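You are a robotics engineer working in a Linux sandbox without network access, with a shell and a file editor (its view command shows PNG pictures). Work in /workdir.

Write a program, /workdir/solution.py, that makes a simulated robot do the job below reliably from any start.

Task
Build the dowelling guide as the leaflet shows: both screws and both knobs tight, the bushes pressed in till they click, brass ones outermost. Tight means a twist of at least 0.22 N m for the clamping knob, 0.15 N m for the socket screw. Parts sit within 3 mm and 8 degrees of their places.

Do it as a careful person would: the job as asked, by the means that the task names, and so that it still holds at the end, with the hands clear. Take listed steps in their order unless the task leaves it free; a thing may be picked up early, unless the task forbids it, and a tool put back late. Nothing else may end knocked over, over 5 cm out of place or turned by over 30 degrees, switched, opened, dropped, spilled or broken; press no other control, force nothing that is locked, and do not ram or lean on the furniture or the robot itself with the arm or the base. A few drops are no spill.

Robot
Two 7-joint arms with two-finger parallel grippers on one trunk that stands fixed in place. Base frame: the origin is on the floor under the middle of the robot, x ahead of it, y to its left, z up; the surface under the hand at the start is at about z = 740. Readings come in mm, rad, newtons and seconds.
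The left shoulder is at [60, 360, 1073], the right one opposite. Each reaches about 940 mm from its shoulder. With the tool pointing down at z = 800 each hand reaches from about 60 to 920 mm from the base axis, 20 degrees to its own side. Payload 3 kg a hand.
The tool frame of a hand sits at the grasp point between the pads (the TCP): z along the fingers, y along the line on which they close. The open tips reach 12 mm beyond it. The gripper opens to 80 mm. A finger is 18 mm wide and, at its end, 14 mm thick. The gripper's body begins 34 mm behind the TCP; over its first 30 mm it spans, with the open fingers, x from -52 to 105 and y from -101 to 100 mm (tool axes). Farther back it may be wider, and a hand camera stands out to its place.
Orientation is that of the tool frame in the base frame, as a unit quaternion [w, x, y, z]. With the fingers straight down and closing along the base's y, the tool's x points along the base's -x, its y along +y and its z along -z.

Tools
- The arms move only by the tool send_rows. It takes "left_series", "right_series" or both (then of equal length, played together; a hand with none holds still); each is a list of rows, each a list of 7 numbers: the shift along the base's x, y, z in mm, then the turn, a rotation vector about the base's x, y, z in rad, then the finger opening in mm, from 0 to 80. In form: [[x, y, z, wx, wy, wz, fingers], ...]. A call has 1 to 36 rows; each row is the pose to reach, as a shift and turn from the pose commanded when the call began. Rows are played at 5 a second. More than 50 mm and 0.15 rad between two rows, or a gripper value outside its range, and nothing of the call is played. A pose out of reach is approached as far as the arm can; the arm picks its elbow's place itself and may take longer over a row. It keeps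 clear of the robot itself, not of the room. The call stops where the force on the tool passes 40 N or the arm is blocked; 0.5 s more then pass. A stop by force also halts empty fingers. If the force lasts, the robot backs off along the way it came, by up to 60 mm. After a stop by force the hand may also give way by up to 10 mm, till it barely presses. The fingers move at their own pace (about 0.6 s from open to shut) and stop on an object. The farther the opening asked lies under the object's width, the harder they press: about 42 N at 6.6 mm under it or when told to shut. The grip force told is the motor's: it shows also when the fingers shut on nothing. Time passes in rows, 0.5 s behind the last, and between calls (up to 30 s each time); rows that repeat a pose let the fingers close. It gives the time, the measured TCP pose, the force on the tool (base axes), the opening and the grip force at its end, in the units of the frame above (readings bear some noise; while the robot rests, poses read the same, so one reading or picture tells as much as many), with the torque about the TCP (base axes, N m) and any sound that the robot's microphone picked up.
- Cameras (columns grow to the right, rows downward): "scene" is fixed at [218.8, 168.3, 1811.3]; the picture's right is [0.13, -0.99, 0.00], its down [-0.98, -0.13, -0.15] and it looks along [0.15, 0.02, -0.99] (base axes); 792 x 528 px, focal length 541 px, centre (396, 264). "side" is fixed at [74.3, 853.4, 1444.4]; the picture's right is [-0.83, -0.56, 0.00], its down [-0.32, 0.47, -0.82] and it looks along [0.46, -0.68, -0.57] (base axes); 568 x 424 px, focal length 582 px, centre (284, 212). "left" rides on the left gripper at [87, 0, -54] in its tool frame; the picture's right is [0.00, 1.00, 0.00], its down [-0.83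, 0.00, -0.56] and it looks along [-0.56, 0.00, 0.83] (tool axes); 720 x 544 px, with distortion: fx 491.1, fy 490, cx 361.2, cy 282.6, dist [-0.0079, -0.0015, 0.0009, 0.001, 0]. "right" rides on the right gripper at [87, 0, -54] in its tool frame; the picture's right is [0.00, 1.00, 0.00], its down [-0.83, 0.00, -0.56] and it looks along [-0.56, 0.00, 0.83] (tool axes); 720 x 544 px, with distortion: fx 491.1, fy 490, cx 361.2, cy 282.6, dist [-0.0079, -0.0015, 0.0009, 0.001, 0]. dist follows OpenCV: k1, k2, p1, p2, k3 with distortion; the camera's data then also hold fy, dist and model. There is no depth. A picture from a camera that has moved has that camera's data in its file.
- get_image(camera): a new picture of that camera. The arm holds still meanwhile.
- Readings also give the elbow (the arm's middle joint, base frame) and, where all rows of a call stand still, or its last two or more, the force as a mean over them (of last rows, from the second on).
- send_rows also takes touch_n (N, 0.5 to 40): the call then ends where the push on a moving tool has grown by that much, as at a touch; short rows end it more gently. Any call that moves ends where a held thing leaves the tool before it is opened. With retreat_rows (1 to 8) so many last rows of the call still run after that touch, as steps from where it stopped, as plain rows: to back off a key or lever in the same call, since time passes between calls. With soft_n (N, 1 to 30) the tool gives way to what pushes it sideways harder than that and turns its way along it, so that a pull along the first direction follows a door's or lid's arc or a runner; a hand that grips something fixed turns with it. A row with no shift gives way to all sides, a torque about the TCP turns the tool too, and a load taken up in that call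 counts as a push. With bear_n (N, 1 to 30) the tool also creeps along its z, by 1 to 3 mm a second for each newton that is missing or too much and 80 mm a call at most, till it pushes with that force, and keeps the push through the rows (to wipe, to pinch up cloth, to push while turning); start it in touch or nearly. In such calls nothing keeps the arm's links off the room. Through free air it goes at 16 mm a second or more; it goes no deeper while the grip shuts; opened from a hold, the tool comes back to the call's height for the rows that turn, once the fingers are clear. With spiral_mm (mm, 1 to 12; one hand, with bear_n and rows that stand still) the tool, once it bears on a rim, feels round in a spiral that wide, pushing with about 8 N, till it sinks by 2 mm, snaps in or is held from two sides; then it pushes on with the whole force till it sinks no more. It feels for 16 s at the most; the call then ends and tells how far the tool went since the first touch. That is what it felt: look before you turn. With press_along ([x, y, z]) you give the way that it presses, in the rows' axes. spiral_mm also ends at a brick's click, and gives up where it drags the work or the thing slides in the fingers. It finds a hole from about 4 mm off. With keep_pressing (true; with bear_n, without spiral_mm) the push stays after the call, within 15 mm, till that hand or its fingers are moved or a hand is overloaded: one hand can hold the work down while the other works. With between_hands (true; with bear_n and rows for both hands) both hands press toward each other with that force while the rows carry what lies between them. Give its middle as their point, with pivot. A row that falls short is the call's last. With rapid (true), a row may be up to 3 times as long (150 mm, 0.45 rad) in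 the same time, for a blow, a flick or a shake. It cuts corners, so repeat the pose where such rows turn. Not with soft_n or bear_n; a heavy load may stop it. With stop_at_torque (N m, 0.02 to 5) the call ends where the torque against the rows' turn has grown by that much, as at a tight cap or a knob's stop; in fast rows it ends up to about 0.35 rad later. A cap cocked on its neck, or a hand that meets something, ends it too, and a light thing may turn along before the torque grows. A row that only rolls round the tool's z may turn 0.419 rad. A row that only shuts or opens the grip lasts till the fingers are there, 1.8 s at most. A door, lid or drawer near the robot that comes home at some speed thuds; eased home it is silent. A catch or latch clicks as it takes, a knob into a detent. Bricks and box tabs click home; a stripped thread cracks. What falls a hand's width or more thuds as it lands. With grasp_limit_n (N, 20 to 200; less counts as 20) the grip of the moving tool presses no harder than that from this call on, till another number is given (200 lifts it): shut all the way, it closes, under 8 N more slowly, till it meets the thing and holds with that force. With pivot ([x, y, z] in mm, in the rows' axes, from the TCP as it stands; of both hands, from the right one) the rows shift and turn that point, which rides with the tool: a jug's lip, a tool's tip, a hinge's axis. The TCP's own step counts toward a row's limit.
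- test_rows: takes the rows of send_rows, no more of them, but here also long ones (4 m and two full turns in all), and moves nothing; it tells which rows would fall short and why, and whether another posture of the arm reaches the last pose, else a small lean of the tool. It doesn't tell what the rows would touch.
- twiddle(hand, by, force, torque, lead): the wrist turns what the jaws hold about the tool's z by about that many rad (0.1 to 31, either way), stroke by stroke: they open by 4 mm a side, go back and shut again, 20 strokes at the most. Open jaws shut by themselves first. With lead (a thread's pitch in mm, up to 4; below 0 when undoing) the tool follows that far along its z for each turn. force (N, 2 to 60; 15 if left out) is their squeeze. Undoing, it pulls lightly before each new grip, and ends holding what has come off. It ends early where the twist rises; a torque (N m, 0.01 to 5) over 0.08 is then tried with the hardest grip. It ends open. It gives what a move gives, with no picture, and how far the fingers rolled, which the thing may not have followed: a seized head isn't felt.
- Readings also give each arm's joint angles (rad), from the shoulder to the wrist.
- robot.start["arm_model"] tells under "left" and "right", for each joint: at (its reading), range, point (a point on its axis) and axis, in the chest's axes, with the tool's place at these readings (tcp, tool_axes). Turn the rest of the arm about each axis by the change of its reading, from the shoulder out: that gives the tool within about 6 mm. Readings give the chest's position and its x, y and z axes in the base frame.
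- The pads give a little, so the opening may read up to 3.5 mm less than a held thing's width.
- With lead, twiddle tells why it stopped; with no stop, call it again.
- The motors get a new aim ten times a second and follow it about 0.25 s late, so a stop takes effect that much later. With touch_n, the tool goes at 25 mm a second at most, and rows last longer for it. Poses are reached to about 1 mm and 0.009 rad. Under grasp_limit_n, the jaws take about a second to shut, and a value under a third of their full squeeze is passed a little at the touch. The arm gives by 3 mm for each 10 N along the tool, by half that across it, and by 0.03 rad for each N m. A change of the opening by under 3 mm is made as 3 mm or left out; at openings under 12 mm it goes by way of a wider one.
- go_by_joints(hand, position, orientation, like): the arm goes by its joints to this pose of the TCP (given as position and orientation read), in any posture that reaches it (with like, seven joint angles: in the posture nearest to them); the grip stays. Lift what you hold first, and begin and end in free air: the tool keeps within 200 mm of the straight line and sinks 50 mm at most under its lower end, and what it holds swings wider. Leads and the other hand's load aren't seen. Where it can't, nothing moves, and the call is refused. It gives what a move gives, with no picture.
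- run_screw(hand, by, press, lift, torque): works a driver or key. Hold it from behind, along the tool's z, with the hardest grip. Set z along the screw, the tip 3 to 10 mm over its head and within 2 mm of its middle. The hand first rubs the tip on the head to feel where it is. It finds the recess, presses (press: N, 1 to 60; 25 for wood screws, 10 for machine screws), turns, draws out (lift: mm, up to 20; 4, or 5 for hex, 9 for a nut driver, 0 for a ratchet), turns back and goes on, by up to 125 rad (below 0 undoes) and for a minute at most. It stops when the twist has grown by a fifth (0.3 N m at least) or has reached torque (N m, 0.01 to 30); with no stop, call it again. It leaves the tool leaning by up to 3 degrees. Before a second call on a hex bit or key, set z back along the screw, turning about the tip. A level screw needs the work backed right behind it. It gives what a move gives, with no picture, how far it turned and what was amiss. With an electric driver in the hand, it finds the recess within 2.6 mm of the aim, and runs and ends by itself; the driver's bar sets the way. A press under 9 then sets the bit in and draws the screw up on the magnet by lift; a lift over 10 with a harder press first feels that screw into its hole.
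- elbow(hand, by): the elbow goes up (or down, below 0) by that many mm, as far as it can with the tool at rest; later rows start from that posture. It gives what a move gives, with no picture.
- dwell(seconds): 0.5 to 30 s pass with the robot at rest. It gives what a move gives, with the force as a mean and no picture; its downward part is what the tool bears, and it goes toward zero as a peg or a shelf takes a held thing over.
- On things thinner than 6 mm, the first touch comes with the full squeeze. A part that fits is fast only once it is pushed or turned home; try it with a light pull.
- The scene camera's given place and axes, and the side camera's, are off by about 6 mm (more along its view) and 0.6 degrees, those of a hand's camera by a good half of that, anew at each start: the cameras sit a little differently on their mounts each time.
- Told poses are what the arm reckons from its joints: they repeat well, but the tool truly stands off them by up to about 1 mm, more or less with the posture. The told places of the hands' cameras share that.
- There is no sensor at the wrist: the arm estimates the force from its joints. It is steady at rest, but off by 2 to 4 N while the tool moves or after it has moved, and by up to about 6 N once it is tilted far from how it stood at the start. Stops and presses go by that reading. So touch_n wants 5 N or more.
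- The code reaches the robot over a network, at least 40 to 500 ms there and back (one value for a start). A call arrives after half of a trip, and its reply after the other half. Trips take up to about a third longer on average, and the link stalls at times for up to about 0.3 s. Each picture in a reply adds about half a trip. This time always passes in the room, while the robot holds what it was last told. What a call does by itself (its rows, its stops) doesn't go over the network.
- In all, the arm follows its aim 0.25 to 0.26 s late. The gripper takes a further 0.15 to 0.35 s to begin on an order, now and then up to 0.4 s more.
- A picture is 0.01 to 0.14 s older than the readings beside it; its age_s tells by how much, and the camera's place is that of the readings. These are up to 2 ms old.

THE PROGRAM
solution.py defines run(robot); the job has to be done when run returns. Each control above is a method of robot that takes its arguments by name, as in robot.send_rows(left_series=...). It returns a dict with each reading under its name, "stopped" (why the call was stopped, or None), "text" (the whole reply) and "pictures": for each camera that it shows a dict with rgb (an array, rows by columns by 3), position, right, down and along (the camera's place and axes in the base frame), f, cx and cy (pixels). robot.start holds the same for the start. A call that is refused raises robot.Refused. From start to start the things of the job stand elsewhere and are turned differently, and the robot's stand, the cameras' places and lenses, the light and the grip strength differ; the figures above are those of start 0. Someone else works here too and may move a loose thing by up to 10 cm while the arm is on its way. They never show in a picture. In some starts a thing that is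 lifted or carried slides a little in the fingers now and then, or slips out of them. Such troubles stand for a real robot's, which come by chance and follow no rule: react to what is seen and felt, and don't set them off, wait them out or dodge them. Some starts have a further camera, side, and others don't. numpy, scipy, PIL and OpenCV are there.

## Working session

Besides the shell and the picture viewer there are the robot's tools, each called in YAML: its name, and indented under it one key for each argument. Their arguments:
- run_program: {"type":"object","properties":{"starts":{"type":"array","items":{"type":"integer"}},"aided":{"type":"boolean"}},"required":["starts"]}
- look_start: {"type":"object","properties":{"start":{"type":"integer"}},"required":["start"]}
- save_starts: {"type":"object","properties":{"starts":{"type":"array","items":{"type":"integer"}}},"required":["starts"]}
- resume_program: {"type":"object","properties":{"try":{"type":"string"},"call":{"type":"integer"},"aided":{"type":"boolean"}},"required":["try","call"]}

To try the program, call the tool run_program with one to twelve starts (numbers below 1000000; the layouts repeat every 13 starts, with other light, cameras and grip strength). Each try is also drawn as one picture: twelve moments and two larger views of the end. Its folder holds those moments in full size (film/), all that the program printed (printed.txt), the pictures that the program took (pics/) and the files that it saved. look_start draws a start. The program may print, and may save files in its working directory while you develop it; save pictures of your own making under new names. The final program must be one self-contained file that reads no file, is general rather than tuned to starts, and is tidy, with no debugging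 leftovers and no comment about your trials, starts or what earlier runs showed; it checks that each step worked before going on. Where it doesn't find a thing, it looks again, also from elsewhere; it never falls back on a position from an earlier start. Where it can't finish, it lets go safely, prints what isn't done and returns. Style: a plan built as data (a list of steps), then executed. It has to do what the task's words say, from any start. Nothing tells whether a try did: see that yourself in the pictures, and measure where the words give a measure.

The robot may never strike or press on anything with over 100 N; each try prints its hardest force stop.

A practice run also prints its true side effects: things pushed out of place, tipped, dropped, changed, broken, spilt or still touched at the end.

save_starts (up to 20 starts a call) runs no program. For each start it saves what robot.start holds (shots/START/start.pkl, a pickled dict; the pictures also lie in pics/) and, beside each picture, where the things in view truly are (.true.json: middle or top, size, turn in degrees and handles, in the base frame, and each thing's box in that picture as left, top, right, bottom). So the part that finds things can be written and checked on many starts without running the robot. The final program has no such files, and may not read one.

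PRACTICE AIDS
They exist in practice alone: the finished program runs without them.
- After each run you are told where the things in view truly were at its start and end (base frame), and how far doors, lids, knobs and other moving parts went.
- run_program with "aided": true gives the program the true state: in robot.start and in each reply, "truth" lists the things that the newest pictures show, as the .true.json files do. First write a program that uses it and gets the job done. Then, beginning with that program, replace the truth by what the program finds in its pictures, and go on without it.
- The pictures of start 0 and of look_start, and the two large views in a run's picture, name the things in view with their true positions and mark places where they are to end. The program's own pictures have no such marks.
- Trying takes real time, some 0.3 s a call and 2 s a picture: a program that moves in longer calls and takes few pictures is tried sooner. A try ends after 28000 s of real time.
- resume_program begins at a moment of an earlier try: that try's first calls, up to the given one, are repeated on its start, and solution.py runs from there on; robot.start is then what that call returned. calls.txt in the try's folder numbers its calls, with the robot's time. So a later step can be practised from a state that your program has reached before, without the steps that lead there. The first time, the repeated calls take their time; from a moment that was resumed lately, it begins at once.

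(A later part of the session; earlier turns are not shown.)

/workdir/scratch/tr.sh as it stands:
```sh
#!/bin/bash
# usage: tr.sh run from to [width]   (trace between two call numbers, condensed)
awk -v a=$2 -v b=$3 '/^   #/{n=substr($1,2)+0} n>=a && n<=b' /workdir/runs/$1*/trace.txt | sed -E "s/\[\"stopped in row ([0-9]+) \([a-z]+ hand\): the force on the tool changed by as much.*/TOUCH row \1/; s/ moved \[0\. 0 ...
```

run_program:
  starts: [0,2,3,5,7,8]
  aided: true

```text
start 0: the program ran to its end; ended at 802 s after 492 calls; force stops 4, the hardest at 46 N; side effects: none; picture: runs/025_start0/film.png
truly, at the start (base frame, mm): dowelling guide base middle [481.0, 115.0, 788.0], turned -90.0 degrees; aluminium stop bar middle [576.0, 126.0, 761.0], turned -86.0 degrees; blue guide plate middle [382.0, 115.0, 757.0], turned -90.0 degrees; spacer block middle [345.0, 270.0, 763.0], turned -128.0 degrees; wide washer middle [492.0, 300.0, 767.0], turned -90.0 degrees; spacer block middle [620.0, -22.0, 754.0], turned 90.0 degrees; wide washer middle [548.0, 300.0, 767.0], turned -90.0 degrees; clamping knob middle [423.0, 313.0, 765.0], turned 9.0 degrees; socket screw middle [627.0, 123.0, 746.0], turned 168.0 degrees; clamping knob middle [286.0, 197.0, 765.0], turned -164.0 degrees; socket screw middle [332.0, -100.0, 757.0], turned -105.0 degrees; brass bush middle [265.0, 75.0, 753.0], turned -3.0 degrees; steel bush middle [263.0, -12.0, 753.0], turned 12.0 degrees; steel bush middle [530.0, 249.0, 762.0], turned 71.0 degrees; brass bush middle [324.0, -6.0, 762.0], turned -56.0 degrees; t-handle hex key middle [582.0, -75.0, 810.0], turned -90.0 degrees
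truly, at the end (base frame, mm): dowelling guide base middle [480.0, 112.0, 788.0], turned -91.0 degrees; aluminium stop bar middle [508.0, 112.0, 784.0], turned -91.0 degrees; blue guide plate middle [461.0, 113.0, 805.0], turned -91.0 degrees; spacer block middle [463.0, 199.0, 789.0], turned 178.0 degrees; wide washer middle [462.0, 198.0, 811.0], turned 172.0 degrees; spacer block middle [458.0, 27.0, 789.0], turned 89.0 degrees; wide washer middle [459.0, 27.0, 811.0], turned -178.0 degrees; clamping knob middle [462.0, 199.0, 825.0], turned -27.0 degrees; socket screw middle [627.0, 123.0, 746.0], turned 168.0 degrees; clamping knob middle [459.0, 27.0, 825.0], turned 136.0 degrees; socket screw middle [332.0, -101.0, 757.0], turned -105.0 degrees; brass bush middle [462.0, 167.0, 810.0], turned -22.0 degrees; steel bush middle [461.0, 131.0, 810.0], turned 37.0 degrees; steel bush middle [460.0, 95.0, 810.0], turned 54.0 degrees; brass bush middle [459.0, 59.0, 810.0], turned -77.0 degrees; pale filler stick middle [366.0, 457.0, 765.0], turned 90.0 degrees
The dowelling guide is built.
last step 23 calls 492 sim 802.1 real 1504 cpu 59

start 2: the program ran to its end; ended at 361 s after 207 calls; force stops 0; side effects: none; picture: runs/025_start2/film.png
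truly, at the start (base frame, mm): dowelling guide base middle [581.0, -85.0, 788.0], turned -90.0 degrees; aluminium stop bar middle [675.0, -85.0, 761.0], turned -90.0 degrees; blue guide plate middle [482.0, -85.0, 757.0], turned -90.0 degrees; spacer block middle [717.0, 129.0, 758.0], turned -151.0 degrees; wide washer middle [592.0, 100.0, 767.0], turned -90.0 degrees; spacer block middle [359.0, -296.0, 754.0], turned 177.0 degrees; wide washer middle [648.0, 100.0, 767.0], turned -90.0 degrees; clamping knob middle [471.0, 154.0, 765.0], turned -150.0 degrees; socket screw middle [489.0, -217.0, 757.0], turned -173.0 degrees; clamping knob middle [340.0, -142.0, 759.0], turned -93.0 degrees; socket screw middle [567.0, 62.0, 757.0], turned 61.0 degrees; brass bush middle [496.0, 82.0, 762.0], turned 37.0 degrees; steel bush middle [425.0, 87.0, 762.0], turned -16.0 degrees; steel bush middle [435.0, -195.0, 762.0], turned 89.0 degrees; brass bush middle [603.0, 50.0, 762.0], turned -112.0 degrees; t-handle hex key middle [682.0, -275.0, 810.0], turned -90.0 degrees
truly, at the end (base frame, mm): dowelling guide base middle [581.0, -85.0, 788.0], turned -90.0 degrees; aluminium stop bar middle [609.0, -85.0, 784.0], turned -90.0 degrees; blue guide plate middle [485.0, -86.0, 757.0], turned -90.0 degrees; spacer block middle [561.0, 1.0, 789.0], turned 90.0 degrees; wide washer middle [592.0, 100.0, 767.0], turned -90.0 degrees; spacer block middle [561.0, -171.0, 789.0], turned -90.0 degrees; wide washer middle [648.0, 100.0, 767.0], turned -90.0 degrees; clamping knob middle [471.0, 154.0, 765.0], turned -150.0 degrees; socket screw middle [489.0, -217.0, 757.0], turned -173.0 degrees; clamping knob middle [340.0, -142.0, 759.0], turned -93.0 degrees; socket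 screw middle [567.0, 62.0, 757.0], turned 61.0 degrees; brass bush middle [496.0, 82.0, 762.0], turned 37.0 degrees; steel bush middle [425.0, 87.0, 762.0], turned -16.0 degrees; steel bush middle [435.0, -195.0, 762.0], turned 89.0 degrees; brass bush middle [603.0, 50.0, 762.0], turned -112.0 degrees; parts board middle [540.0, -85.0, 747.0], turned -90.0 degrees
put a spacer on its stud: the spacer slipped out of the left hand
put the guide plate on the studs: the left hand did not get to its place: stopped in row 7 (left hand): the held thing left the tool; the commanded pose is now the measured one
put the guide plate on the studs: the guide plate slipped out of the left hand
last step 11 calls 207 sim 360.8 real 415 cpu 39

start 3: the program ran to its end; ended at 167 s after 113 calls; force stops 0; side effects: none; picture: runs/025_start3/film.png
truly, at the start (base frame, mm): dowelling guide base middle [481.0, 115.0, 788.0], turned -90.0 degrees; aluminium stop bar middle [575.0, 115.0, 761.0], turned -90.0 degrees; blue guide plate middle [382.0, 115.0, 757.0], turned -90.0 degrees; spacer block middle [269.0, 324.0, 761.0], turned 65.0 degrees; wide washer middle [492.0, 300.0, 767.0], turned -90.0 degrees; spacer block middle [310.0, -50.0, 763.0], turned -85.0 degrees; wide washer middle [548.0, 300.0, 767.0], turned -90.0 degrees; clamping knob middle [365.0, 260.0, 765.0], turned 93.0 degrees; socket screw middle [643.0, 145.0, 745.0], turned 52.0 degrees; clamping knob middle [646.0, -1.0, 755.0], turned -103.0 degrees; socket screw middle [262.0, 143.0, 748.0], turned -55.0 degrees; brass bush middle [581.0, 230.0, 762.0], turned -57.0 degrees; steel bush middle [265.0, -58.0, 753.0], turned 126.0 degrees; steel bush middle [239.0, 10.0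, 750.0], turned 15.0 degrees; brass bush middle [263.0, 184.0, 753.0], turned -29.0 degrees; t-handle hex key middle [582.0, -75.0, 810.0], turned -90.0 degrees
truly, at the end (base frame, mm): dowelling guide base middle [481.0, 115.0, 788.0], turned -90.0 degrees; aluminium stop bar middle [509.0, 115.0, 784.0], turned -90.0 degrees; blue guide plate middle [382.0, 115.0, 757.0], turned -90.0 degrees; spacer block middle [269.0, 324.0, 761.0], turned 65.0 degrees; wide washer middle [492.0, 300.0, 767.0], turned -90.0 degrees; spacer block middle [310.0, -50.0, 763.0], turned -85.0 degrees; wide washer middle [548.0, 300.0, 767.0], turned -90.0 degrees; clamping knob middle [365.0, 260.0, 765.0], turned 94.0 degrees; socket screw middle [643.0, 145.0, 745.0], turned 52.0 degrees; clamping knob middle [646.0, -1.0, 755.0], turned -103.0 degrees; socket screw middle [262.0, 143.0, 748.0], turned -55.0 degrees; brass bush middle [581.0, 230.0, 762.0], turned -57.0 degrees; steel bush middle [265.0, -58.0, 753.0], turned 126.0 degrees; steel bush middle [239.0, 10.0, 750.0], turned 15.0 degrees; brass bush middle [263.0, 184.0, 753.0], turned -29.0 degrees; parts board middle [440.0, 115.0, 747.0], turned -90.0 degrees
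lay the stop bar in the recess: the stop bar is no longer where it was
Traceback (most recent call last):
  File "solution.py", line 2116, in run
    try: _run(SPY)
         ~~~~^^^^^
  File "solution.py", line 2000, in run
    if not attempt(cell, *step):
           ~~~~~~~^^^^^^^^^^^^^
  File "solution.py", line 2113, in attempt
    r=_attempt(cell,title,*a)
  File "solution.py", line 1985, in attempt
    action(cell, *arguments)
    ~~~~~~^^^^^^^^^^^^^^^^^^
  File "solution.py", line 1798, in mount
    put(cell, seat)
    ~~~^^^^^^^^^^^^
  File "solution.py", line 1791, in put
    hand = cell.fetch(seat)
  File "solution.py", line 1661, in fetch
    hand = next((hand for hand in self.hands if hand.load), None) or self.pick(seat)
                                                                     ~~~~~~~~~^^^^^^
  File "solution.py", line 1603, in pick
    if not self.inspect(thing):
           ~~~~~~~~~~~~^^^^^^^
  File "solution.py", line 2063, in g
    try: r=f(self,*a,**k)
           ~^^^^^^^^^^^^^
  File "solution.py", line 1529, in inspect
    best = settle(kind, thing.pose, views, ground, others)
  File "solution.py", line 750, in settle
    pose = fit(kind.shape, pose, views, (3, 3, 2 if kind.grips else 0.01, lean, lean, 10), (6, 4, 3, 2), others)
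  File "solution.py", line 390, in fit
    moved = np.r_[(middle - start(shape.middle)) @ axes, rotvec(pose.R @ start.R.T) @ axes, views[0].mount]
                                                                                            ~~~~~^^^
IndexError: list index out of range

last step 9 calls 113 sim 166.9 real 222 cpu 40

start 5: the program ran to its end; ended at 1167 s after 703 calls; force stops 0; side effects: none; picture: runs/025_start5/film.png
truly, at the start (base frame, mm): dowelling guide base middle [531.0, 65.0, 788.0], turned -90.0 degrees; aluminium stop bar middle [643.0, 112.0, 761.0], turned -71.0 degrees; blue guide plate middle [432.0, 65.0, 757.0], turned -90.0 degrees; spacer block middle [313.0, 188.0, 758.0], turned 134.0 degrees; wide washer middle [542.0, 250.0, 767.0], turned -90.0 degrees; spacer block middle [299.0, 126.0, 753.0], turned 14.0 degrees; wide washer middle [598.0, 250.0, 767.0], turned -90.0 degrees; clamping knob middle [415.0, 299.0, 765.0], turned 45.0 degrees; socket screw middle [460.0, -170.0, 757.0], turned -179.0 degrees; clamping knob middle [447.0, -92.0, 765.0], turned 100.0 degrees; socket screw middle [611.0, -44.0, 757.0], turned -11.0 degrees; brass bush middle [284.0, 61.0, 750.0], turned -109.0 degrees; steel bush middle [338.0, -18.0, 762.0], turned 13.0 degrees; steel bush middle [460.0, 199.0, 762.0], turned 98.0 degrees; brass bush middle [673.0, 2.0, 753.0], turned -97.0 degrees; washer rest middle [570.0, 250.0, 759.0], turned 0.0 degrees
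truly, at the end (base frame, mm): dowelling guide base middle [526.0, 65.0, 788.0], turned -90.0 degrees; aluminium stop bar middle [554.0, 64.0, 784.0], turned -90.0 degrees; blue guide plate middle [505.0, 65.0, 805.0], turned -90.0 degrees; spacer block middle [506.0, 151.0, 789.0], turned -94.0 degrees; wide washer middle [506.0, 151.0, 811.0], turned -180.0 degrees; spacer block middle [505.0, -20.0, 789.0], turned 90.0 degrees; wide washer middle [505.0, -21.0, 811.0], turned -149.0 degrees; clamping knob middle [506.0, 151.0, 826.0], turned -66.0 degrees; socket screw middle [460.0, -170.0, 757.0], turned -179.0 degrees; clamping knob middle [447.0, -92.0, 765.0], turned 100.0 degrees; socket screw middle [611.0, -44.0, 757.0], turned -11.0 degrees; brass bush middle [284.0, 61.0, 750.0], turned -109.0 degrees; steel bush middle [338.0, -18.0, 762.0], turned 13.0 degrees; steel bush middle [460.0, 199.0, 762.0], turned 98.0 degrees; brass bush middle [673.0, 2.0, 753.0], turned -97.0 degrees; t-handle hex key middle [632.0, -125.0, 810.0], turned -90.0 degrees
tighten a knob: the knob does not go tight
tighten a knob: not to be found: base
tighten a knob: not to be found: base
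last step 15 calls 703 sim 1166.6 real 1532 cpu 150

start 7: the program ran to its end; ended at 313 s after 276 calls; force stops 0; side effects: none; picture: runs/025_start7/film.png
truly, at the start (base frame, mm): dowelling guide base middle [531.0, 65.0, 788.0], turned -90.0 degrees; aluminium stop bar middle [625.0, 65.0, 761.0], turned -90.0 degrees; blue guide plate middle [432.0, 65.0, 757.0], turned -90.0 degrees; spacer block middle [350.0, 266.0, 763.0], turned 83.0 degrees; wide washer middle [542.0, 250.0, 767.0], turned -90.0 degrees; spacer block middle [365.0, -3.0, 763.0], turned 12.0 degrees; wide washer middle [598.0, 250.0, 767.0], turned -90.0 degrees; clamping knob middle [409.0, 287.0, 765.0], turned -46.0 degrees; socket screw middle [604.0, -47.0, 757.0], turned 45.0 degrees; clamping knob middle [438.0, -84.0, 765.0], turned 44.0 degrees; socket screw middle [671.0, 62.0, 746.0], turned -77.0 degrees; brass bush middle [419.0, -170.0, 762.0], turned 133.0 degrees; steel bush middle [501.0, 205.0, 762.0], turned -67.0 degrees; steel bush middle [330.0, 95.0, 762.0], turned 5.0 degrees; brass bush middle [427.0, 198.0, 762.0], turned -94.0 degrees; pale filler stick middle [416.0, 407.0, 765.0], turned 90.0 degrees
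truly, at the end (base frame, mm): dowelling guide base middle [530.0, 65.0, 788.0], turned -90.0 degrees; aluminium stop bar middle [558.0, 65.0, 784.0], turned -90.0 degrees; blue guide plate middle [510.0, 66.0, 805.0], turned -90.0 degrees; spacer block middle [510.0, 151.0, 789.0], turned 90.0 degrees; wide washer middle [510.0, 151.0, 811.0], turned 178.0 degrees; spacer block middle [511.0, -21.0, 789.0], turned 0.0 degrees; wide washer middle [510.0, -21.0, 811.0], turned -149.0 degrees; clamping knob middle [510.0, 151.0, 832.0], turned -60.0 degrees; socket screw middle [604.0, -47.0, 757.0], turned 45.0 degrees; clamping knob middle [438.0, -84.0, 765.0], turned 44.0 degrees; socket screw middle [671.0, 62.0, 746.0], turned -77.0 degrees; brass bush middle [419.0, -170.0, 762.0], turned 133.0 degrees; steel bush middle [501.0, 205.0, 762.0], turned -67.0 degrees; steel bush middle [330.0, 95.0, 762.0], turned 5.0 degrees; brass bush middle [427.0, 198.0, 762.0], turned -94.0 degrees; cork rubbing block middle [422.0, 473.0, 758.0], turned -82.0 degrees
Not done: tighten a knob; set a knob on its stud; tighten a knob; press a brass bush in; press a steel bush in; press a steel bush in; press a brass bush in; take the hands away
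last step 17 calls 276 sim 313.0 real 474 cpu 33

start 8: the program ran to its end; ended at 654 s after 396 calls; force stops 0; side effects: none; picture: runs/025_start8/film.png
truly, at the start (base frame, mm): dowelling guide base middle [581.0, -85.0, 788.0], turned -90.0 degrees; aluminium stop bar middle [700.0, -84.0, 761.0], turned -96.0 degrees; blue guide plate middle [482.0, -85.0, 757.0], turned -90.0 degrees; spacer block middle [507.0, 56.0, 763.0], turned 14.0 degrees; wide washer middle [592.0, 100.0, 767.0], turned -90.0 degrees; spacer block middle [410.0, -176.0, 763.0], turned -175.0 degrees; wide washer middle [648.0, 100.0, 767.0], turned -90.0 degrees; clamping knob middle [530.0, 117.0, 765.0], turned -89.0 degrees; socket screw middle [651.0, 47.0, 757.0], turned 24.0 degrees; clamping knob middle [411.0, -45.0, 765.0], turned -76.0 degrees; socket screw middle [452.0, -293.0, 757.0], turned 98.0 degrees; brass bush middle [428.0, 123.0, 762.0], turned -27.0 degrees; steel bush middle [655.0, -63.0, 762.0], turned -103.0 degrees; steel bush middle [384.0, -302.0, 762.0], turned 133.0 degrees; brass bush middle [361.0, -145.0, 753.0], turned -83.0 degrees; t-handle hex key middle [682.0, -275.0, 810.0], turned -90.0 degrees
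truly, at the end (base frame, mm): dowelling guide base middle [581.0, -85.0, 788.0], turned -90.0 degrees; aluminium stop bar middle [609.0, -85.0, 784.0], turned -90.0 degrees; blue guide plate middle [562.0, -85.0, 805.0], turned -90.0 degrees; spacer block middle [561.0, 1.0, 789.0], turned 0.0 degrees; wide washer middle [589.0, 102.0, 767.0], turned -96.0 degrees; spacer block middle [562.0, -170.0, 789.0], turned -180.0 degrees; wide washer middle [648.0, 100.0, 767.0], turned -90.0 degrees; clamping knob middle [530.0, 117.0, 765.0], turned -89.0 degrees; socket screw middle [651.0, 46.0, 757.0], turned -37.0 degrees; clamping knob middle [411.0, -45.0, 765.0], turned -76.0 degrees; socket screw middle [451.0, -293.0, 757.0], turned 159.0 degrees; brass bush middle [428.0, 123.0, 762.0], turned -27.0 degrees; steel bush middle [655.0, -63.0, 762.0], turned -103.0 degrees; steel bush middle [384.0, -302.0, 762.0], turned 133.0 degrees; brass bush middle [361.0, -145.0, 753.0], turned -83.0 degrees; t-handle hex key middle [682.0, -275.0, 810.0], turned -90.0 degrees
put a washer on its stud: the washer slipped out of the left hand
put a washer on its stud: not to be found: base
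put a washer on its stud: not to be found: base
last step 12 calls 396 sim 653.8 real 696 cpu 99
```

```bash
cd /workdir; grep -n "STEP" runs/025_start0/trace.txt | cut -c1-90; grep -c "test " runs/025_*/trace.txt; grep -h " test " runs/025_start{0,3,5,7}/trace.txt | cut -c1-220 | uniq -f1 | head -20
```

```text
1:STEP 0 find the base and the parts call 0 t 0.0 real 0
79:STEP 1 lay the stop bar in the recess call 57 t 75.1 real 112
108:STEP 9 put a spacer on its stud call 76 t 118.4 real 152
146:STEP 10 put a spacer on its stud call 106 t 159.4 real 210
187:STEP 11 put the guide plate on the studs call 139 t 212.9 real 264
218:STEP 12 put a washer on its stud call 160 t 240.8 real 312
247:STEP 13 put a washer on its stud call 180 t 269.3 real 345
277:STEP 14 set a knob on its stud call 200 t 298.0 real 403
307:STEP 15 tighten a knob call 220 t 322.8 real 440
367:STEP 16 set a knob on its stud call 276 t 438.0 real 707
398:STEP 17 tighten a knob call 298 t 471.8 real 761
461:STEP 18 press a brass bush in call 357 t 592.4 real 1098
507:STEP 19 press a steel bush in call 390 t 651.2 real 1257
558:STEP 20 press a steel bush in call 429 t 709.8 real 1345
602:STEP 21 press a brass bush in call 458 t 750.6 real 1423
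647:STEP 22 take the hands away call 490 t 798.2 real 1501
runs/025_start0/trace.txt:0
runs/025_start2/trace.txt:1
runs/025_start3/trace.txt:0
runs/025_start5/trace.txt:6
runs/025_start7/trace.txt:50
runs/025_start8/trace.txt:0
   #125 test right hand would fall short: row 13, 14, 15, 16, 17, 18, 19 (row 13: the arm would meet the robot's body; short by 9.0 mm and 1.169 rad; another posture of the arm reaches the last pose)
   #384 test right hand would fall short: row 24, 25 (row 24: joint 7 at its end (1 is at the shoulder); short by 3.0 mm and 0.89 rad; another posture of the arm reaches the last pose)
   #421 test right hand would fall short: row 24, 25, 26, 27, 28 (row 24: joint 7 at its end (1 is at the shoulder); short by 2.0 mm and 0.733 rad; another posture of the arm reaches the last pose)
   #202 test left hand would fall short: row 21, 22 (row 21: joint 7 at its end (1 is at the shoulder); short by 0.0 mm and 0.576 rad; another posture of the arm reaches the last pose)
   #204 test left hand would fall short: row 21, 22 (row 21: joint 7 at its end (1 is at the shoulder); short by 0.0 mm and 0.559 rad; another posture of the arm reaches the last pose)
   #205 test right hand would fall short: row 13, 14, 15, 16, 17, 18 (row 13: joint 7 at its end (1 is at the shoulder); short by 7.0 mm and 0.977 rad; another posture of the arm reaches the last pose)
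   #208 test left hand would fall short: row 21, 22 (row 21: joint 7 at its end (1 is at the shoulder); short by 0.0 mm and 0.576 rad; another posture of the arm reaches the last pose)
```

```bash
cd /workdir; scratch/tr.sh 025_start3 62 113 190 | grep -v "^      " | grep -v photograph | tail -42
```

```text
   #107 pic 48 left aim_at
refit_load stop bar [508.7 115.2 792.5] yaw -0.1 tilt 0.2 err[-0.3  0.2  0.5] yaw -90.0 tilt 0 grasp [ 0.5 -0.1  9.7] rot 0.3  [1.22]
refit True base [481. 115. 788.] yaw 0.4 tilt 0.0 err[-0.  0. -0.] yaw -90.0 tilt 0 moved [ 0.1 -0.  -0. ] [1.01]
   #108 161.9 l 2  p[508.9, 115.2, 801.2] F[0.9, 0.7, 0.3] T0.0 w21.9 
   #109 163.2 l 3 t7 p[508.8, 115.4, 794.0] F[0.5, -0.2, -0.3] T-0.09 w21.9 TOUCH row 3
   #110 164.2 l 2 t7 p[508.9, 115.1, 793.5] F[0.6, 0.2, 3.1] T-0.1 w21.9 
   #111 165.3 l 1  p[509.0, 115.1, 792.1] F[1.2, 0.4, 0.3] T0.03 w34.8 
   #112 166.9 l 5  p[508.7, 115.8, 836.7] F[1.1, -1.1, 0.0] T0.02 w34.8 
   #113 pic 49 left confirm
refit True base [480.7 115.  788. ] yaw 0.1 tilt 0.0 err[-0.3 -0.  -0. ] yaw -90.0 tilt 0 moved [-0.2 -0.1 -0. ] [0.73, 0.73]
refit True stop bar [509.  115.3 784. ] yaw 0.3 tilt 0.0 err[-0.   0.3 -0. ] yaw -90.0 tilt 0 moved [ 0.3  0.3 -0. ] [1.21]
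STEP 9 put a spacer on its stud call 113 t 166.9 real 221
plan_pick cost 19.7 right p[271.  320.6 771.2] lean 13 yaw 154 held[-0.  -7.5 19.6] psi 15 w 30 o 42
Traceback (most recent call last):
  File "solution.py", line 2116, in run
    try: _run(SPY)
  File "solution.py", line 2000, in run
    if not attempt(cell, *step):
  File "solution.py", line 2113, in attempt
    r=_attempt(cell,title,*a)
  File "solution.py", line 1985, in attempt
    action(cell, *arguments)
    ~~~~~~^^^^^^^^^^^^^^^^^^
  File "solution.py", line 1798, in mount
    put(cell, seat)
    ~~~^^^^^^^^^^^^
  File "solution.py", line 1791, in put
    hand = cell.fetch(seat)
  File "solution.py", line 1661, in fetch
    hand = next((hand for hand in self.hands if hand.load), None) or self.pick(seat)
  File "solution.py", line 1603, in pick
    if not self.inspect(thing):
  File "solution.py", line 2063, in g
    try: r=f(self,*a,**k)
  File "solution.py", line 1529, in inspect
    best = settle(kind, thing.pose, views, ground, others)
  File "solution.py", line 750, in settle
    pose = fit(kind.shape, pose, views, (3, 3, 2 if kind.grips else 0.01, lean, lean, 10), (6, 4, 3, 2), others)
  File "solution.py", line 390, in fit
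    moved = np.r_[(middle - start(shape.middle)) @ axes, rotvec(pose.R @ start.R.T) @ axes, views[0].mount]
IndexError: list index out of range
```

```bash
cd /workdir; sed -n '/^STEP 1 /,/aim_at/p' runs/025_start3/trace.txt | grep -v "^      " | grep -v -E "photograph|send l [0-9]+  p" | cut -c1-190 | head -20; echo; sed -n '307,366p' runs/025_start0/trace.txt | sed -E "s/\[\"stopped in row ([0-9]+) \([a-z]+ hand\): the force on the tool changed by as much.*/TOUCH row \1/; s/'stop_at_torque'/sat/" | cut -c1-200 | awk 'NR<10 || NR>34'
```

```text
STEP 1 lay the stop bar in the recess call 57 t 69.2 real 130
plan_pick cost 6.6 left p[574.4 115.2 769.7] lean 0 yaw -90 held[ 0.   0.  17.7] psi 0 w 22 o 34 moved [0. 0. 0.]  cpu 0.5
   #60 pic 28 left pick
refit False stop bar [574.4 115.2 761. ] yaw 0.1 tilt 0.0 err[ 10.4 -27.8  -0. ] yaw -90.0 tilt 0 moved [0. 0. 0.] [0.16, 0.24] cpu 0.1
PRINT lay the stop bar in the recess: the stop bar is no longer where it was
survey 
plan_pick cost 6.9 left p[563.3 143.3 770.7] lean 0 yaw -90 held[ 0.   0.  18.7] psi 0 w 22 o 34 moved [0. 0. 0.]  cpu 0.2
   #97 pic 45 left pick
refit True stop bar [563.4 143.  761. ] yaw 0.1 tilt 0.0 err[-0.6  0.  -0. ] yaw -90.0 tilt 0 moved [ 0.1 -0.2 -0. ] [1.29] cpu 0.0
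   #99 153.0 send l 8 {'touch_n': 7} p[563.7, 143.1, 770.5] F[1.2, -0.1, 2.3] T-0.04 w34.2 
   #102 pic 46 left pick
refit_load stop bar [563.4 143.1 810.7] yaw 0.3 tilt 0.3 err[-0.6  0.1 -0.3] yaw -90.0 tilt 0 grasp [ 0.4 -0.1  9.7] rot 0.1  [1.23] cpu 0.0
plan_put cost 1.2 left p[508.6 114.7 794.7] lean 0 yaw -90 held[ 0.2 -0.4 18.7] psi 0 w 23 o 35   cpu 0.0
plan_put cost 1.2 left p[508.6 114.7 794.7] lean 0 yaw -90 held[ 0.2 -0.4 18.7] psi 0 w 23 o 35   cpu 0.0
   #105 pic 47 left aim_at

STEP 15 tighten a knob call 220 t 322.8 real 440
   #222 327.3 send l 17  p[460.3, 202.6, 884.9] F[0.4, -0.3, -1.0] T-0.02 w49.4 
   #223 pic 69 left thread_left
refit True base [481.4 115.3 788. ] yaw 0.4 tilt 0.0 err[ 0.4  0.3 -0. ] yaw -90.0 tilt 0 moved [ 0.1  0.2 -0. ] [0.79, 0.79] cpu 0.1
thread_left 6.66 knob [460.9 201.1 831.7] yaw 0.8 tilt 0.0 err[-0.1  0.1 -0.3] yaw 0.0 tilt 0 [0.32, 0.79, 0.79, 0.78]
   #224 329.0 send l 3  p[460.2, 201.5, 871.8] F[0.8, 0.9, -0.4] T-0.06 w49.4 
   #225 331.0 send l 7 {'touch_n': 7} p[460.3, 202.0, 844.2] F[-0.5, -0.2, -1.7] T0.05 w49.4 
   #226 332.8 send l 1  p[460.8, 201.9, 844.4] F[-0.6, 0.5, -1.3] T0.15 w36.5 
   #227 335.8 send l 12 {sat: 0.2} p[460.7, 202.7, 843.6] F[-0.4, 0.3, -2.2] T0.07 w36.5 
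   #253 400.9 send l 12  p[460.4, 202.7, 839.0] F[0.1, 0.6, -0.4] T-0.05 w49.6 
   #254 402.6 send l 1  p[460.7, 202.7, 839.0] F[0.7, 0.0, -0.5] T-0.02 w36.5 
   #255 406.0 send l 12 {sat: 0.2} p[459.8, 201.8, 838.2] F[-4.5, 1.3, 3.7] T-0.1 w36.5 
   #256 407.7 send l 1  p[459.8, 201.8, 838.3] F[-0.3, 0.1, -0.6] T-0.06 w49.4 
   #257 410.7 send l 12  p[461.7, 202.4, 836.0] F[-0.6, 0.0, -0.2] T-0.08 w49.4 
   #258 412.4 send l 1  p[461.4, 202.6, 835.9] F[0.2, 2.8, 0.2] T0.01 w36.5 
   #259 415.5 send l 12 {sat: 0.2} p[460.6, 201.8, 837.3] F[0.4, -0.2, -5.3] T0.07 w36.5 
   #260 416.7 send l 1  p[461.0, 201.7, 838.2] F[0.2, -0.6, -1.0] T-0.1 w49.4 
   #261 419.8 send l 12  p[460.2, 201.9, 837.1] F[-0.7, -0.7, -0.4] T-0.19 w49.4 
   #262 421.5 send l 1  p[460.4, 201.9, 837.1] F[-0.2, 0.1, -0.1] T-0.19 w36.5 
   #263 422.4 send l 12 {sat: 0.2} p[460.4, 202.0, 837.1] F[0.2, -0.4, -0.8] T-0.09 w36.5 ['stopped in row 2 (left hand): the torque grew by the amount asked; the commanded pose is now the measured on
   #264 423.7 send l 1  p[460.4, 202.0, 837.1] F[0.4, 0.1, -1.0] T-0.06 w49.4 
   #265 425.2 send l 1  p[460.4, 202.0, 837.1] F[-0.4, -0.6, 0.1] T-0.13 w36.5 
   #266 426.2 send l 2  p[460.4, 202.0, 837.1] F[-1.6, -1.1, 4.7] T0.08 w36.5 
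   #267 427.5 send l 3  p[460.4, 202.0, 837.1] F[-2.0, -0.1, 5.2] T0.1 w36.5 
   #268 428.7 send l 3  p[460.5, 202.1, 837.1] F[-2.6, -0.7, 5.1] T0.2 w36.5 
   #269 430.0 send l 3  p[460.5, 202.1, 837.0] F[-3.0, 1.5, 8.0] T0.2 w36.6 
   #270 431.2 send l 3  p[460.5, 202.2, 837.0] F[-1.9, 1.5, 7.5] T0.26 w36.6 
   #271 432.4 send l 3  p[460.6, 202.3, 837.0] F[-2.6, 0.1, 5.3] T0.45 w36.6 
   #272 433.7 send l 3  p[460.6, 202.4, 837.0] F[-3.0, -0.2, 8.0] T0.51 w36.6 
   #273 434.7 send l 2  p[460.7, 202.4, 837.0] F[-1.6, 0.5, 4.1] T0.05 w36.6 
   #274 436.4 send l 1  p[460.6, 202.4, 836.9] F[-0.2, -0.6, -0.4] T-0.05 w49.6 
   #275 438.0 send l 5  p[459.9, 202.2, 881.6] F[0.3, -0.3, -1.6] T-0.21 w49.6 
   #276 pic 70 left thread_left
refit True base [479.1 116.3 788. ] yaw -1.7 tilt 0.0 err[ 1.1  0.3 -0. ] yaw -92.0 tilt 0 moved [-2.3  1.  -0. ] [0.78, 0.78] cpu 0.2
thread_left -0.72 knob [461.6 202.8 824.3] yaw 32.6 tilt 0.0 err[ 0.6 -0.2 -0.7] yaw -28.0 tilt 0 [0.83, 0.83, 0.29, 0.35]
```

```bash
cd /workdir; sed -n '/^STEP 15 /,/PRINT/p' runs/025_start5/trace.txt | sed -E "s/\[\"stopped in row ([0-9]+) \([a-z]+ hand\): the force on the tool changed by as much.*/TOUCH row \1/; s/'stop_at_torque'/sat/; s/ \((left|right) hand\): the torque grew.*/ TORQUE/; s/ send / /" | cut -c1-170 | grep -v -E "w49|w50" ; sed -n '/^STEP 15 /,$p' runs/025_start7/trace.txt | head -12 | cut -c1-200
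```

```text
STEP 15 tighten a knob call 234 t 391.1 real 549
   #237 pic 72 left thread_left
refit True base [525.8  65.7 788. ] yaw 0.2 tilt 0.0 err[-0.2 -0.3 -0. ] yaw -90.0 tilt 0 moved [ 0.  -0.8 -0. ] [0.83] cpu 0.1
thread_left 6.91 knob [505.6 151.5 831.9] yaw 0.6 tilt 0.0 err[-0.4  0.5 -0.1] yaw 0.0 tilt 0 [0.3, 0.94, 0.95, 0.95]
   #240 402.0 l 1  p[506.2, 151.7, 844.2] F[0.3, 0.2, 0.7] T0.15 w36.4 
   #241 405.1 l 12 {sat: 0.2} p[506.3, 153.1, 843.6] F[0.7, 2.3, -0.4] T0.15 w36.4 
   #244 411.4 l 1  p[506.3, 151.9, 843.5] F[-0.7, 0.5, -2.2] T0.08 w36.7 
   #245 414.9 l 12 {sat: 0.2} p[506.4, 151.2, 842.5] F[-1.6, 2.0, -0.6] T-0.06 w36.7 
   #248 421.3 l 1  p[506.5, 151.7, 843.0] F[-0.6, 1.5, -1.0] T0.04 w36.4 
   #249 425.3 l 12 {sat: 0.2} p[506.3, 152.3, 842.0] F[-1.4, 3.4, -0.7] T-0.06 w36.4 
   #252 431.6 l 1  p[506.5, 151.7, 841.4] F[-0.5, 0.6, -0.1] T0.13 w36.7 
   #253 435.9 l 12 {sat: 0.2} p[505.4, 152.1, 841.3] F[-0.5, -0.6, -0.3] T-0.04 w36.7 
   #256 443.1 l 1  p[506.4, 152.0, 840.5] F[0.5, 1.1, 0.6] T0.06 w36.4 
   #257 446.6 l 12 {sat: 0.2} p[506.1, 152.0, 839.7] F[-1.2, 2.9, -0.6] T-0.02 w36.4 
   #260 452.8 l 1  p[506.0, 151.2, 839.6] F[-0.6, 1.1, -0.9] T0.11 w36.4 
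   #261 455.9 l 12 {sat: 0.2} p[506.2, 152.3, 838.8] F[-0.3, 1.1, -1.0] T0.01 w36.4 
   #264 462.3 l 1  p[506.0, 152.1, 839.9] F[0.3, -0.2, -1.7] T-0.02 w36.7 
   #265 466.6 l 12 {sat: 0.2} p[505.8, 152.0, 838.7] F[-0.6, 0.4, -0.7] T-0.15 w36.7 
   #268 473.0 l 1  p[505.4, 151.3, 838.3] F[-0.8, 1.4, -1.3] T0.0 w36.7 
   #269 475.1 l 12 {sat: 0.2} p[506.7, 152.2, 837.9] F[0.5, 0.2, -1.0] T0.09 w36.7 ['stopped in row 6 TORQUE
   #271 478.4 l 1  p[506.7, 152.2, 837.9] F[-0.3, 0.2, -1.0] T0.07 w36.7 
   #272 479.7 l 2  p[506.7, 152.2, 837.9] F[-2.5, 1.8, 7.5] T0.06 w36.7 
   #273 481.0 l 3  p[506.8, 152.2, 837.9] F[-1.9, 2.8, 7.5] T0.03 w36.7 
   #274 482.4 l 3  p[506.9, 152.2, 837.8] F[-3.5, 1.7, 8.0] T0.01 w36.7 
   #275 483.7 l 3  p[507.0, 152.2, 837.8] F[-3.0, 1.6, 8.3] T0.03 w36.7 
   #276 485.1 l 3  p[507.1, 152.3, 837.8] F[-2.7, 2.5, 8.3] T0.04 w36.7 
   #277 486.5 l 3  p[507.2, 152.3, 837.8] F[-2.7, 3.6, 7.6] T0.13 w36.7 
   #278 487.8 l 3  p[506.9, 152.3, 837.7] F[-0.7, 4.3, 6.9] T0.11 w36.7 
   #279 489.2 l 3  p[506.9, 152.3, 837.7] F[0.2, 1.3, 6.8] T0.13 w36.7 
   #280 490.6 l 3  p[506.9, 152.4, 837.6] F[0.3, 1.5, 6.5] T0.11 w36.7 
   #281 491.9 l 3  p[507.0, 152.3, 837.6] F[-0.9, 3.9, 9.5] T0.12 w36.7 
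   #282 493.2 l 3  p[507.0, 152.3, 837.6] F[1.9, 0.5, 7.8] T0.09 w36.7 
   #283 494.6 l 3  p[507.0, 152.3, 837.6] F[1.4, 0.7, 6.8] T0.05 w36.7 
   #284 496.0 l 3  p[507.0, 152.3, 837.6] F[1.8, 1.3, 7.0] T0.01 w36.7 
   #285 497.3 l 3  p[507.0, 152.3, 837.6] F[-0.2, 1.2, 7.0] T-0.05 w36.7 
   #286 498.7 l 3  p[507.0, 152.3, 837.5] F[1.5, 1.4, 7.9] T0.05 w36.7 
   #287 500.1 l 3  p[506.9, 152.3, 837.5] F[2.4, 1.4, 7.1] T-0.01 w36.7 
   #288 501.4 l 3  p[506.9, 152.3, 837.5] F[1.7, 3.0, 6.9] T-0.1 w36.7 
   #289 502.8 l 3  p[506.9, 152.3, 837.5] F[1.2, 2.5, 5.5] T-0.12 w36.7 
   #290 504.1 l 3  p[506.9, 152.2, 837.5] F[1.8, 2.0, 6.7] T0.0 w36.7 
   #291 505.5 l 3  p[506.9, 152.2, 837.5] F[-1.3, -0.9, 7.4] T0.0 w36.7 
   #292 506.8 l 3  p[506.9, 152.2, 837.5] F[0.5, 1.4, 7.2] T-0.09 w36.7 
   #293 508.2 l 3  p[507.0, 152.2, 837.4] F[-0.5, -0.6, 6.0] T-0.07 w36.7 
   #294 509.5 l 3  p[506.9, 152.1, 837.4] F[1.9, 1.7, 5.6] T-0.02 w36.7 
   #295 510.9 l 3  p[507.0, 152.1, 837.4] F[0.5, 0.0, 7.4] T-0.02 w36.7 
   #296 512.3 l 3  p[507.0, 152.1, 837.4] F[-1.1, 0.4, 6.6] T0.02 w36.7 
   #297 513.6 l 3  p[507.1, 152.1, 837.4] F[0.2, 0.0, 7.0] T0.0 w36.7 
   #298 514.8 l 2  p[506.6, 152.1, 837.4] F[2.3, -0.5, -0.7] T-0.05 w36.7 
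   #301 pic 73 left thread_left
refit True base [525.5  65.6 788. ] yaw -0.5 tilt 0.0 err[-0.5  0.6 -0. ] yaw -90.0 tilt 0 moved [-0.4 -0.1 -0. ] [0.91] cpu 0.1
thread_left 0.58 knob [506.2 151.8 825.6] yaw -125.7 tilt 0.0 err[ 0.2  0.8 -0.4] yaw -66.0 tilt 0 [0.81, 0.81, 0.34, 0.29]
PRINT tighten a knob: the knob does not go tight
STEP 15 tighten a knob call 199 t 281.6 real 399
   #201 286.1 send r 17  p[440.7, -470.1, 1040.0] F[-1.0, -1.3, 2.8] T0.07 w49.8 
   #202 test left hand would fall short: row 21, 22 (row 21: joint 7 at its end (1 is at the shoulder); short by 0.0 mm and 0.576 rad; another posture of the arm reaches the last pose)
   #203 287.0 go_b l 0  p[439.8, 469.5, 1039.9] F[0.8, -1.2, -0.4] T0.08 w35.6 
   #204 test left hand would fall short: row 21, 22 (row 21: joint 7 at its end (1 is at the shoulder); short by 0.0 mm and 0.559 rad; another posture of the arm reaches the last pose)
   #205 test right hand would fall short: row 13, 14, 15, 16, 17, 18 (row 13: joint 7 at its end (1 is at the shoulder); short by 7.0 mm and 0.977 rad; another posture of the arm reaches the last pose
   #206 288.3 go_b r 0  p[440.7, -469.6, 1040.0] F[-0.8, -1.6, 2.4] T0.02 w49.8 
   #207 test right hand would fall short: row 13, 14, 15, 16, 17, 18 (row 13: joint 7 at its end (1 is at the shoulder); short by 7.0 mm and 0.977 rad; another posture of the arm reaches the last pose
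   #208 test left hand would fall short: row 21, 22 (row 21: joint 7 at its end (1 is at the shoulder); short by 0.0 mm and 0.576 rad; another posture of the arm reaches the last pose)
   #209 289.4 go_b l 0  p[439.7, 469.8, 1039.9] F[-0.2, -0.9, -0.5] T0.09 w35.6 
   #210 test left hand would fall short: row 21, 22 (row 21: joint 7 at its end (1 is at the shoulder); short by 0.0 mm and 0.576 rad; another posture of the arm reaches the last pose)
   #211 test left hand would fall short: row 21, 22 (row 21: joint 7 at its end (1 is at the shoulder); short by 0.0 mm and 0.576 rad; another posture of the arm reaches the last pose)
```

```bash
cd /workdir; f(){ sed -E "s/\[\"stopped in row ([0-9]+) \([a-z]+ hand\): the force on the tool changed by as much.*/TOUCH row \1/; s/ send / /; s/ moved \[0\. 0\. 0\.\]//; s/ +cpu 0\.[0-9]$//" | cut -c1-200; }; sed -n '/^STEP 12 /,/PRINT/p' runs/025_start8/trace.txt | f; echo; sed -n '/^STEP 12 /,/aim_at/p' runs/025_start0/trace.txt | f; echo; grep -B9 "PRINT" runs/025_start2/trace.txt | f
```

```text
STEP 12 put a washer on its stud call 139 t 226.7 real 312
plan_pick cost 14.2 left p[592.6  99.6 778.7] lean 0 yaw -74 held[ 0.   0.  12.7] psi 0 w 24 o 36  cpu 1.3
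   #141 230.2 l 2  p[561.8, -84.5, 868.3] F[0.9, 2.0, -3.2] T-0.03 w52.8 
   #142 233.0 l 10  p[592.5, 100.0, 820.4] F[-0.1, 1.5, -1.2] T0.18 w35.8 
   #143 pic 48 left pick
refit True washer [591.6 100.7 767. ] yaw 0.6 tilt 0.0 err[-0.4  0.7  0. ] yaw -90.0 tilt 0 moved [-1.   1.2  0. ] [0.77, 0.77]
   #144 234.9 l 3  p[592.4, 100.3, 808.2] F[2.3, 0.7, -0.4] T0.16 w35.8 
   #145 237.2 l 7 {'touch_n': 7} p[592.0, 101.3, 779.2] F[2.6, -0.5, -0.4] T0.06 w35.8 
   #146 238.6 l 1  p[592.0, 101.3, 779.1] F[2.7, -0.5, -0.4] T0.06 w21.2 
   #147 239.6 l 7  p[591.9, 100.9, 790.0] F[-2.2, 1.5, -3.3] T0.01 w0.0 ['stopped in row 2 (left hand): the held thing left the tool; the commanded pose is now the measured one']
PRINT put a washer on its stud: the washer slipped out of the left hand

STEP 12 put a washer on its stud call 160 t 240.8 real 312
plan_pick cost 17.0 left p[487.5 298.6 779.2] lean 15 yaw 12 held[-4.3 -1.2 13.2] psi 15 w 24 o 36  cpu 1.5
   #162 246.9 r 17  p[440.6, -471.1, 1039.9] F[-0.1, 0.3, 0.7] T0.02 w52.8 
   #164 250.1 l 12  p[497.5, 302.0, 819.6] F[-1.7, -0.4, -0.8] T-0.04 w36.0 
   #165 pic 54 left pick
refit True washer [492.1 300.1 767. ] yaw -2.3 tilt 0.0 err[ 0.1  0.1 -0. ] yaw -90.0 tilt 0 moved [ 0.2  0.5 -0. ] [0.82]
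   #166 251.5 l 3  p[495.1, 301.7, 808.6] F[-0.2, 0.6, -2.0] T0.12 w36.0 
   #167 253.7 l 8 {'touch_n': 7} p[487.4, 300.2, 779.1] F[-1.3, 0.8, -0.6] T0.13 w36.0 
   #168 255.0 l 1  p[487.4, 300.3, 779.1] F[-1.5, 0.9, -1.3] T0.06 w21.1 
   #169 257.0 l 7  p[487.7, 300.8, 828.7] F[-1.1, 2.3, 0.1] T-0.07 w21.1 
   #170 pic 55 left pick
refit_load washer [492.6 301.5 817.8] yaw -1.9 tilt 2.5 err[-0.4 -0.5  0.8] yaw -97.0 tilt 0 grasp [-7.6  0.5  9.2] rot 12.7  [0.8]
plan_put cost 3.8 left p[458.4 205.9 825.6] lean 13 yaw -75 held[-5.  -1.9 11.6] psi 13 w 22 o 34
plan_put cost 3.8 left p[458.4 205.9 825.6] lean 13 yaw -75 held[-5.  -1.9 11.6] psi 13 w 22 o 34
   #172 261.5 l 17  p[457.5, 206.2, 868.4] F[1.4, 1.3, -0.1] T0.05 w21.1 
   #173 pic 56 left aim_at

plan_pick cost 22.5 left p[717.3 127.6 764.8] lean 10 yaw -156 held[-2.5  0.  17.1] psi 22 w 30 o 42
   #90 164.4 l 2  p[713.2, 126.7, 875.4] F[0.9, -1.0, -1.1] T0.02 w30.0 
   #91 167.2 l 10  p[719.5, 120.5, 806.2] F[-1.4, -1.2, 0.5] T-0.03 w42.0 
   #92 pic 36 left pick
refit True spacer [717.  128.4 758.2] yaw 28.4 tilt 23.1 err[-0.  -0.6  0.2] yaw -151.0 tilt 23 moved [-0.  -0.3 -0.1] [0.94]
   #93 169.1 l 3  p[719.3, 122.0, 794.4] F[0.0, 0.6, -0.5] T-0.07 w42.0 
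   #94 171.5 l 8 {'touch_n': 7} p[717.2, 127.0, 764.0] F[-1.1, -0.3, 0.4] T0.11 w42.0 
   #95 173.6 l 1  p[717.3, 127.1, 764.2] F[-1.0, -0.4, 0.4] T0.11 w30.0 
   #96 175.5 l 7  p[717.5, 127.0, 814.2] F[-0.5, -1.4, -0.4] T0.0 w0.0 ['stopped in row 7 (left hand): the held thing left the tool; the commanded pose is now the measured one']
PRINT put a spacer on its stud: the spacer slipped out of the left hand
--
plan_pick cost 8.6 left p[481.8 -84.9 764.7] lean 0 yaw -90 held[ 0.   0.  12.7] psi 0 w 40 o 52
   #198 343.1 r 14  p[438.8, -470.4, 1039.8] F[0.7, 1.0, 0.1] T-0.06 w42.8 
   #200 348.6 l 21  p[482.4, -85.0, 807.1] F[0.1, -0.5, 0.6] T-0.01 w52.0 
   #201 pic 69 left pick
refit True guide plate [482.  -84.9 757. ] yaw 179.9 tilt 0.0 err[-0.   0.1  0. ] yaw -90.0 tilt 0 moved [0.2 0.1 0. ] [1.12]
   #202 350.5 l 3  p[481.6, -85.2, 794.5] F[0.0, -0.7, -0.1] T-0.03 w52.0 
   #203 352.8 l 7 {'touch_n': 7} p[483.5, -85.3, 765.4] F[0.1, 0.4, 1.2] T0.05 w52.0 
   #204 354.5 l 1  p[483.4, -85.2, 765.3] F[-0.6, 0.8, 1.7] T0.1 w39.8 
   #205 356.5 l 7  p[482.6, -85.0, 814.7] F[0.3, -0.1, -1.4] T0.02 w22.0 ['stopped in row 7 (left hand): the held thing left the tool; the commanded pose is now the measured one']
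PRINT put the guide plate on the studs: the left hand did not get to its place: stopped in row 7 (left hand): the held thing left the tool; the commanded pose is now the measured one
   #207 360.8 l 15  p[440.2, -75.2, 788.1] F[0.1, -0.4, -1.2] T-0.11 w0.0 
set_aside RAISED []
PRINT put the guide plate on the studs: the guide plate slipped out of the left hand
```

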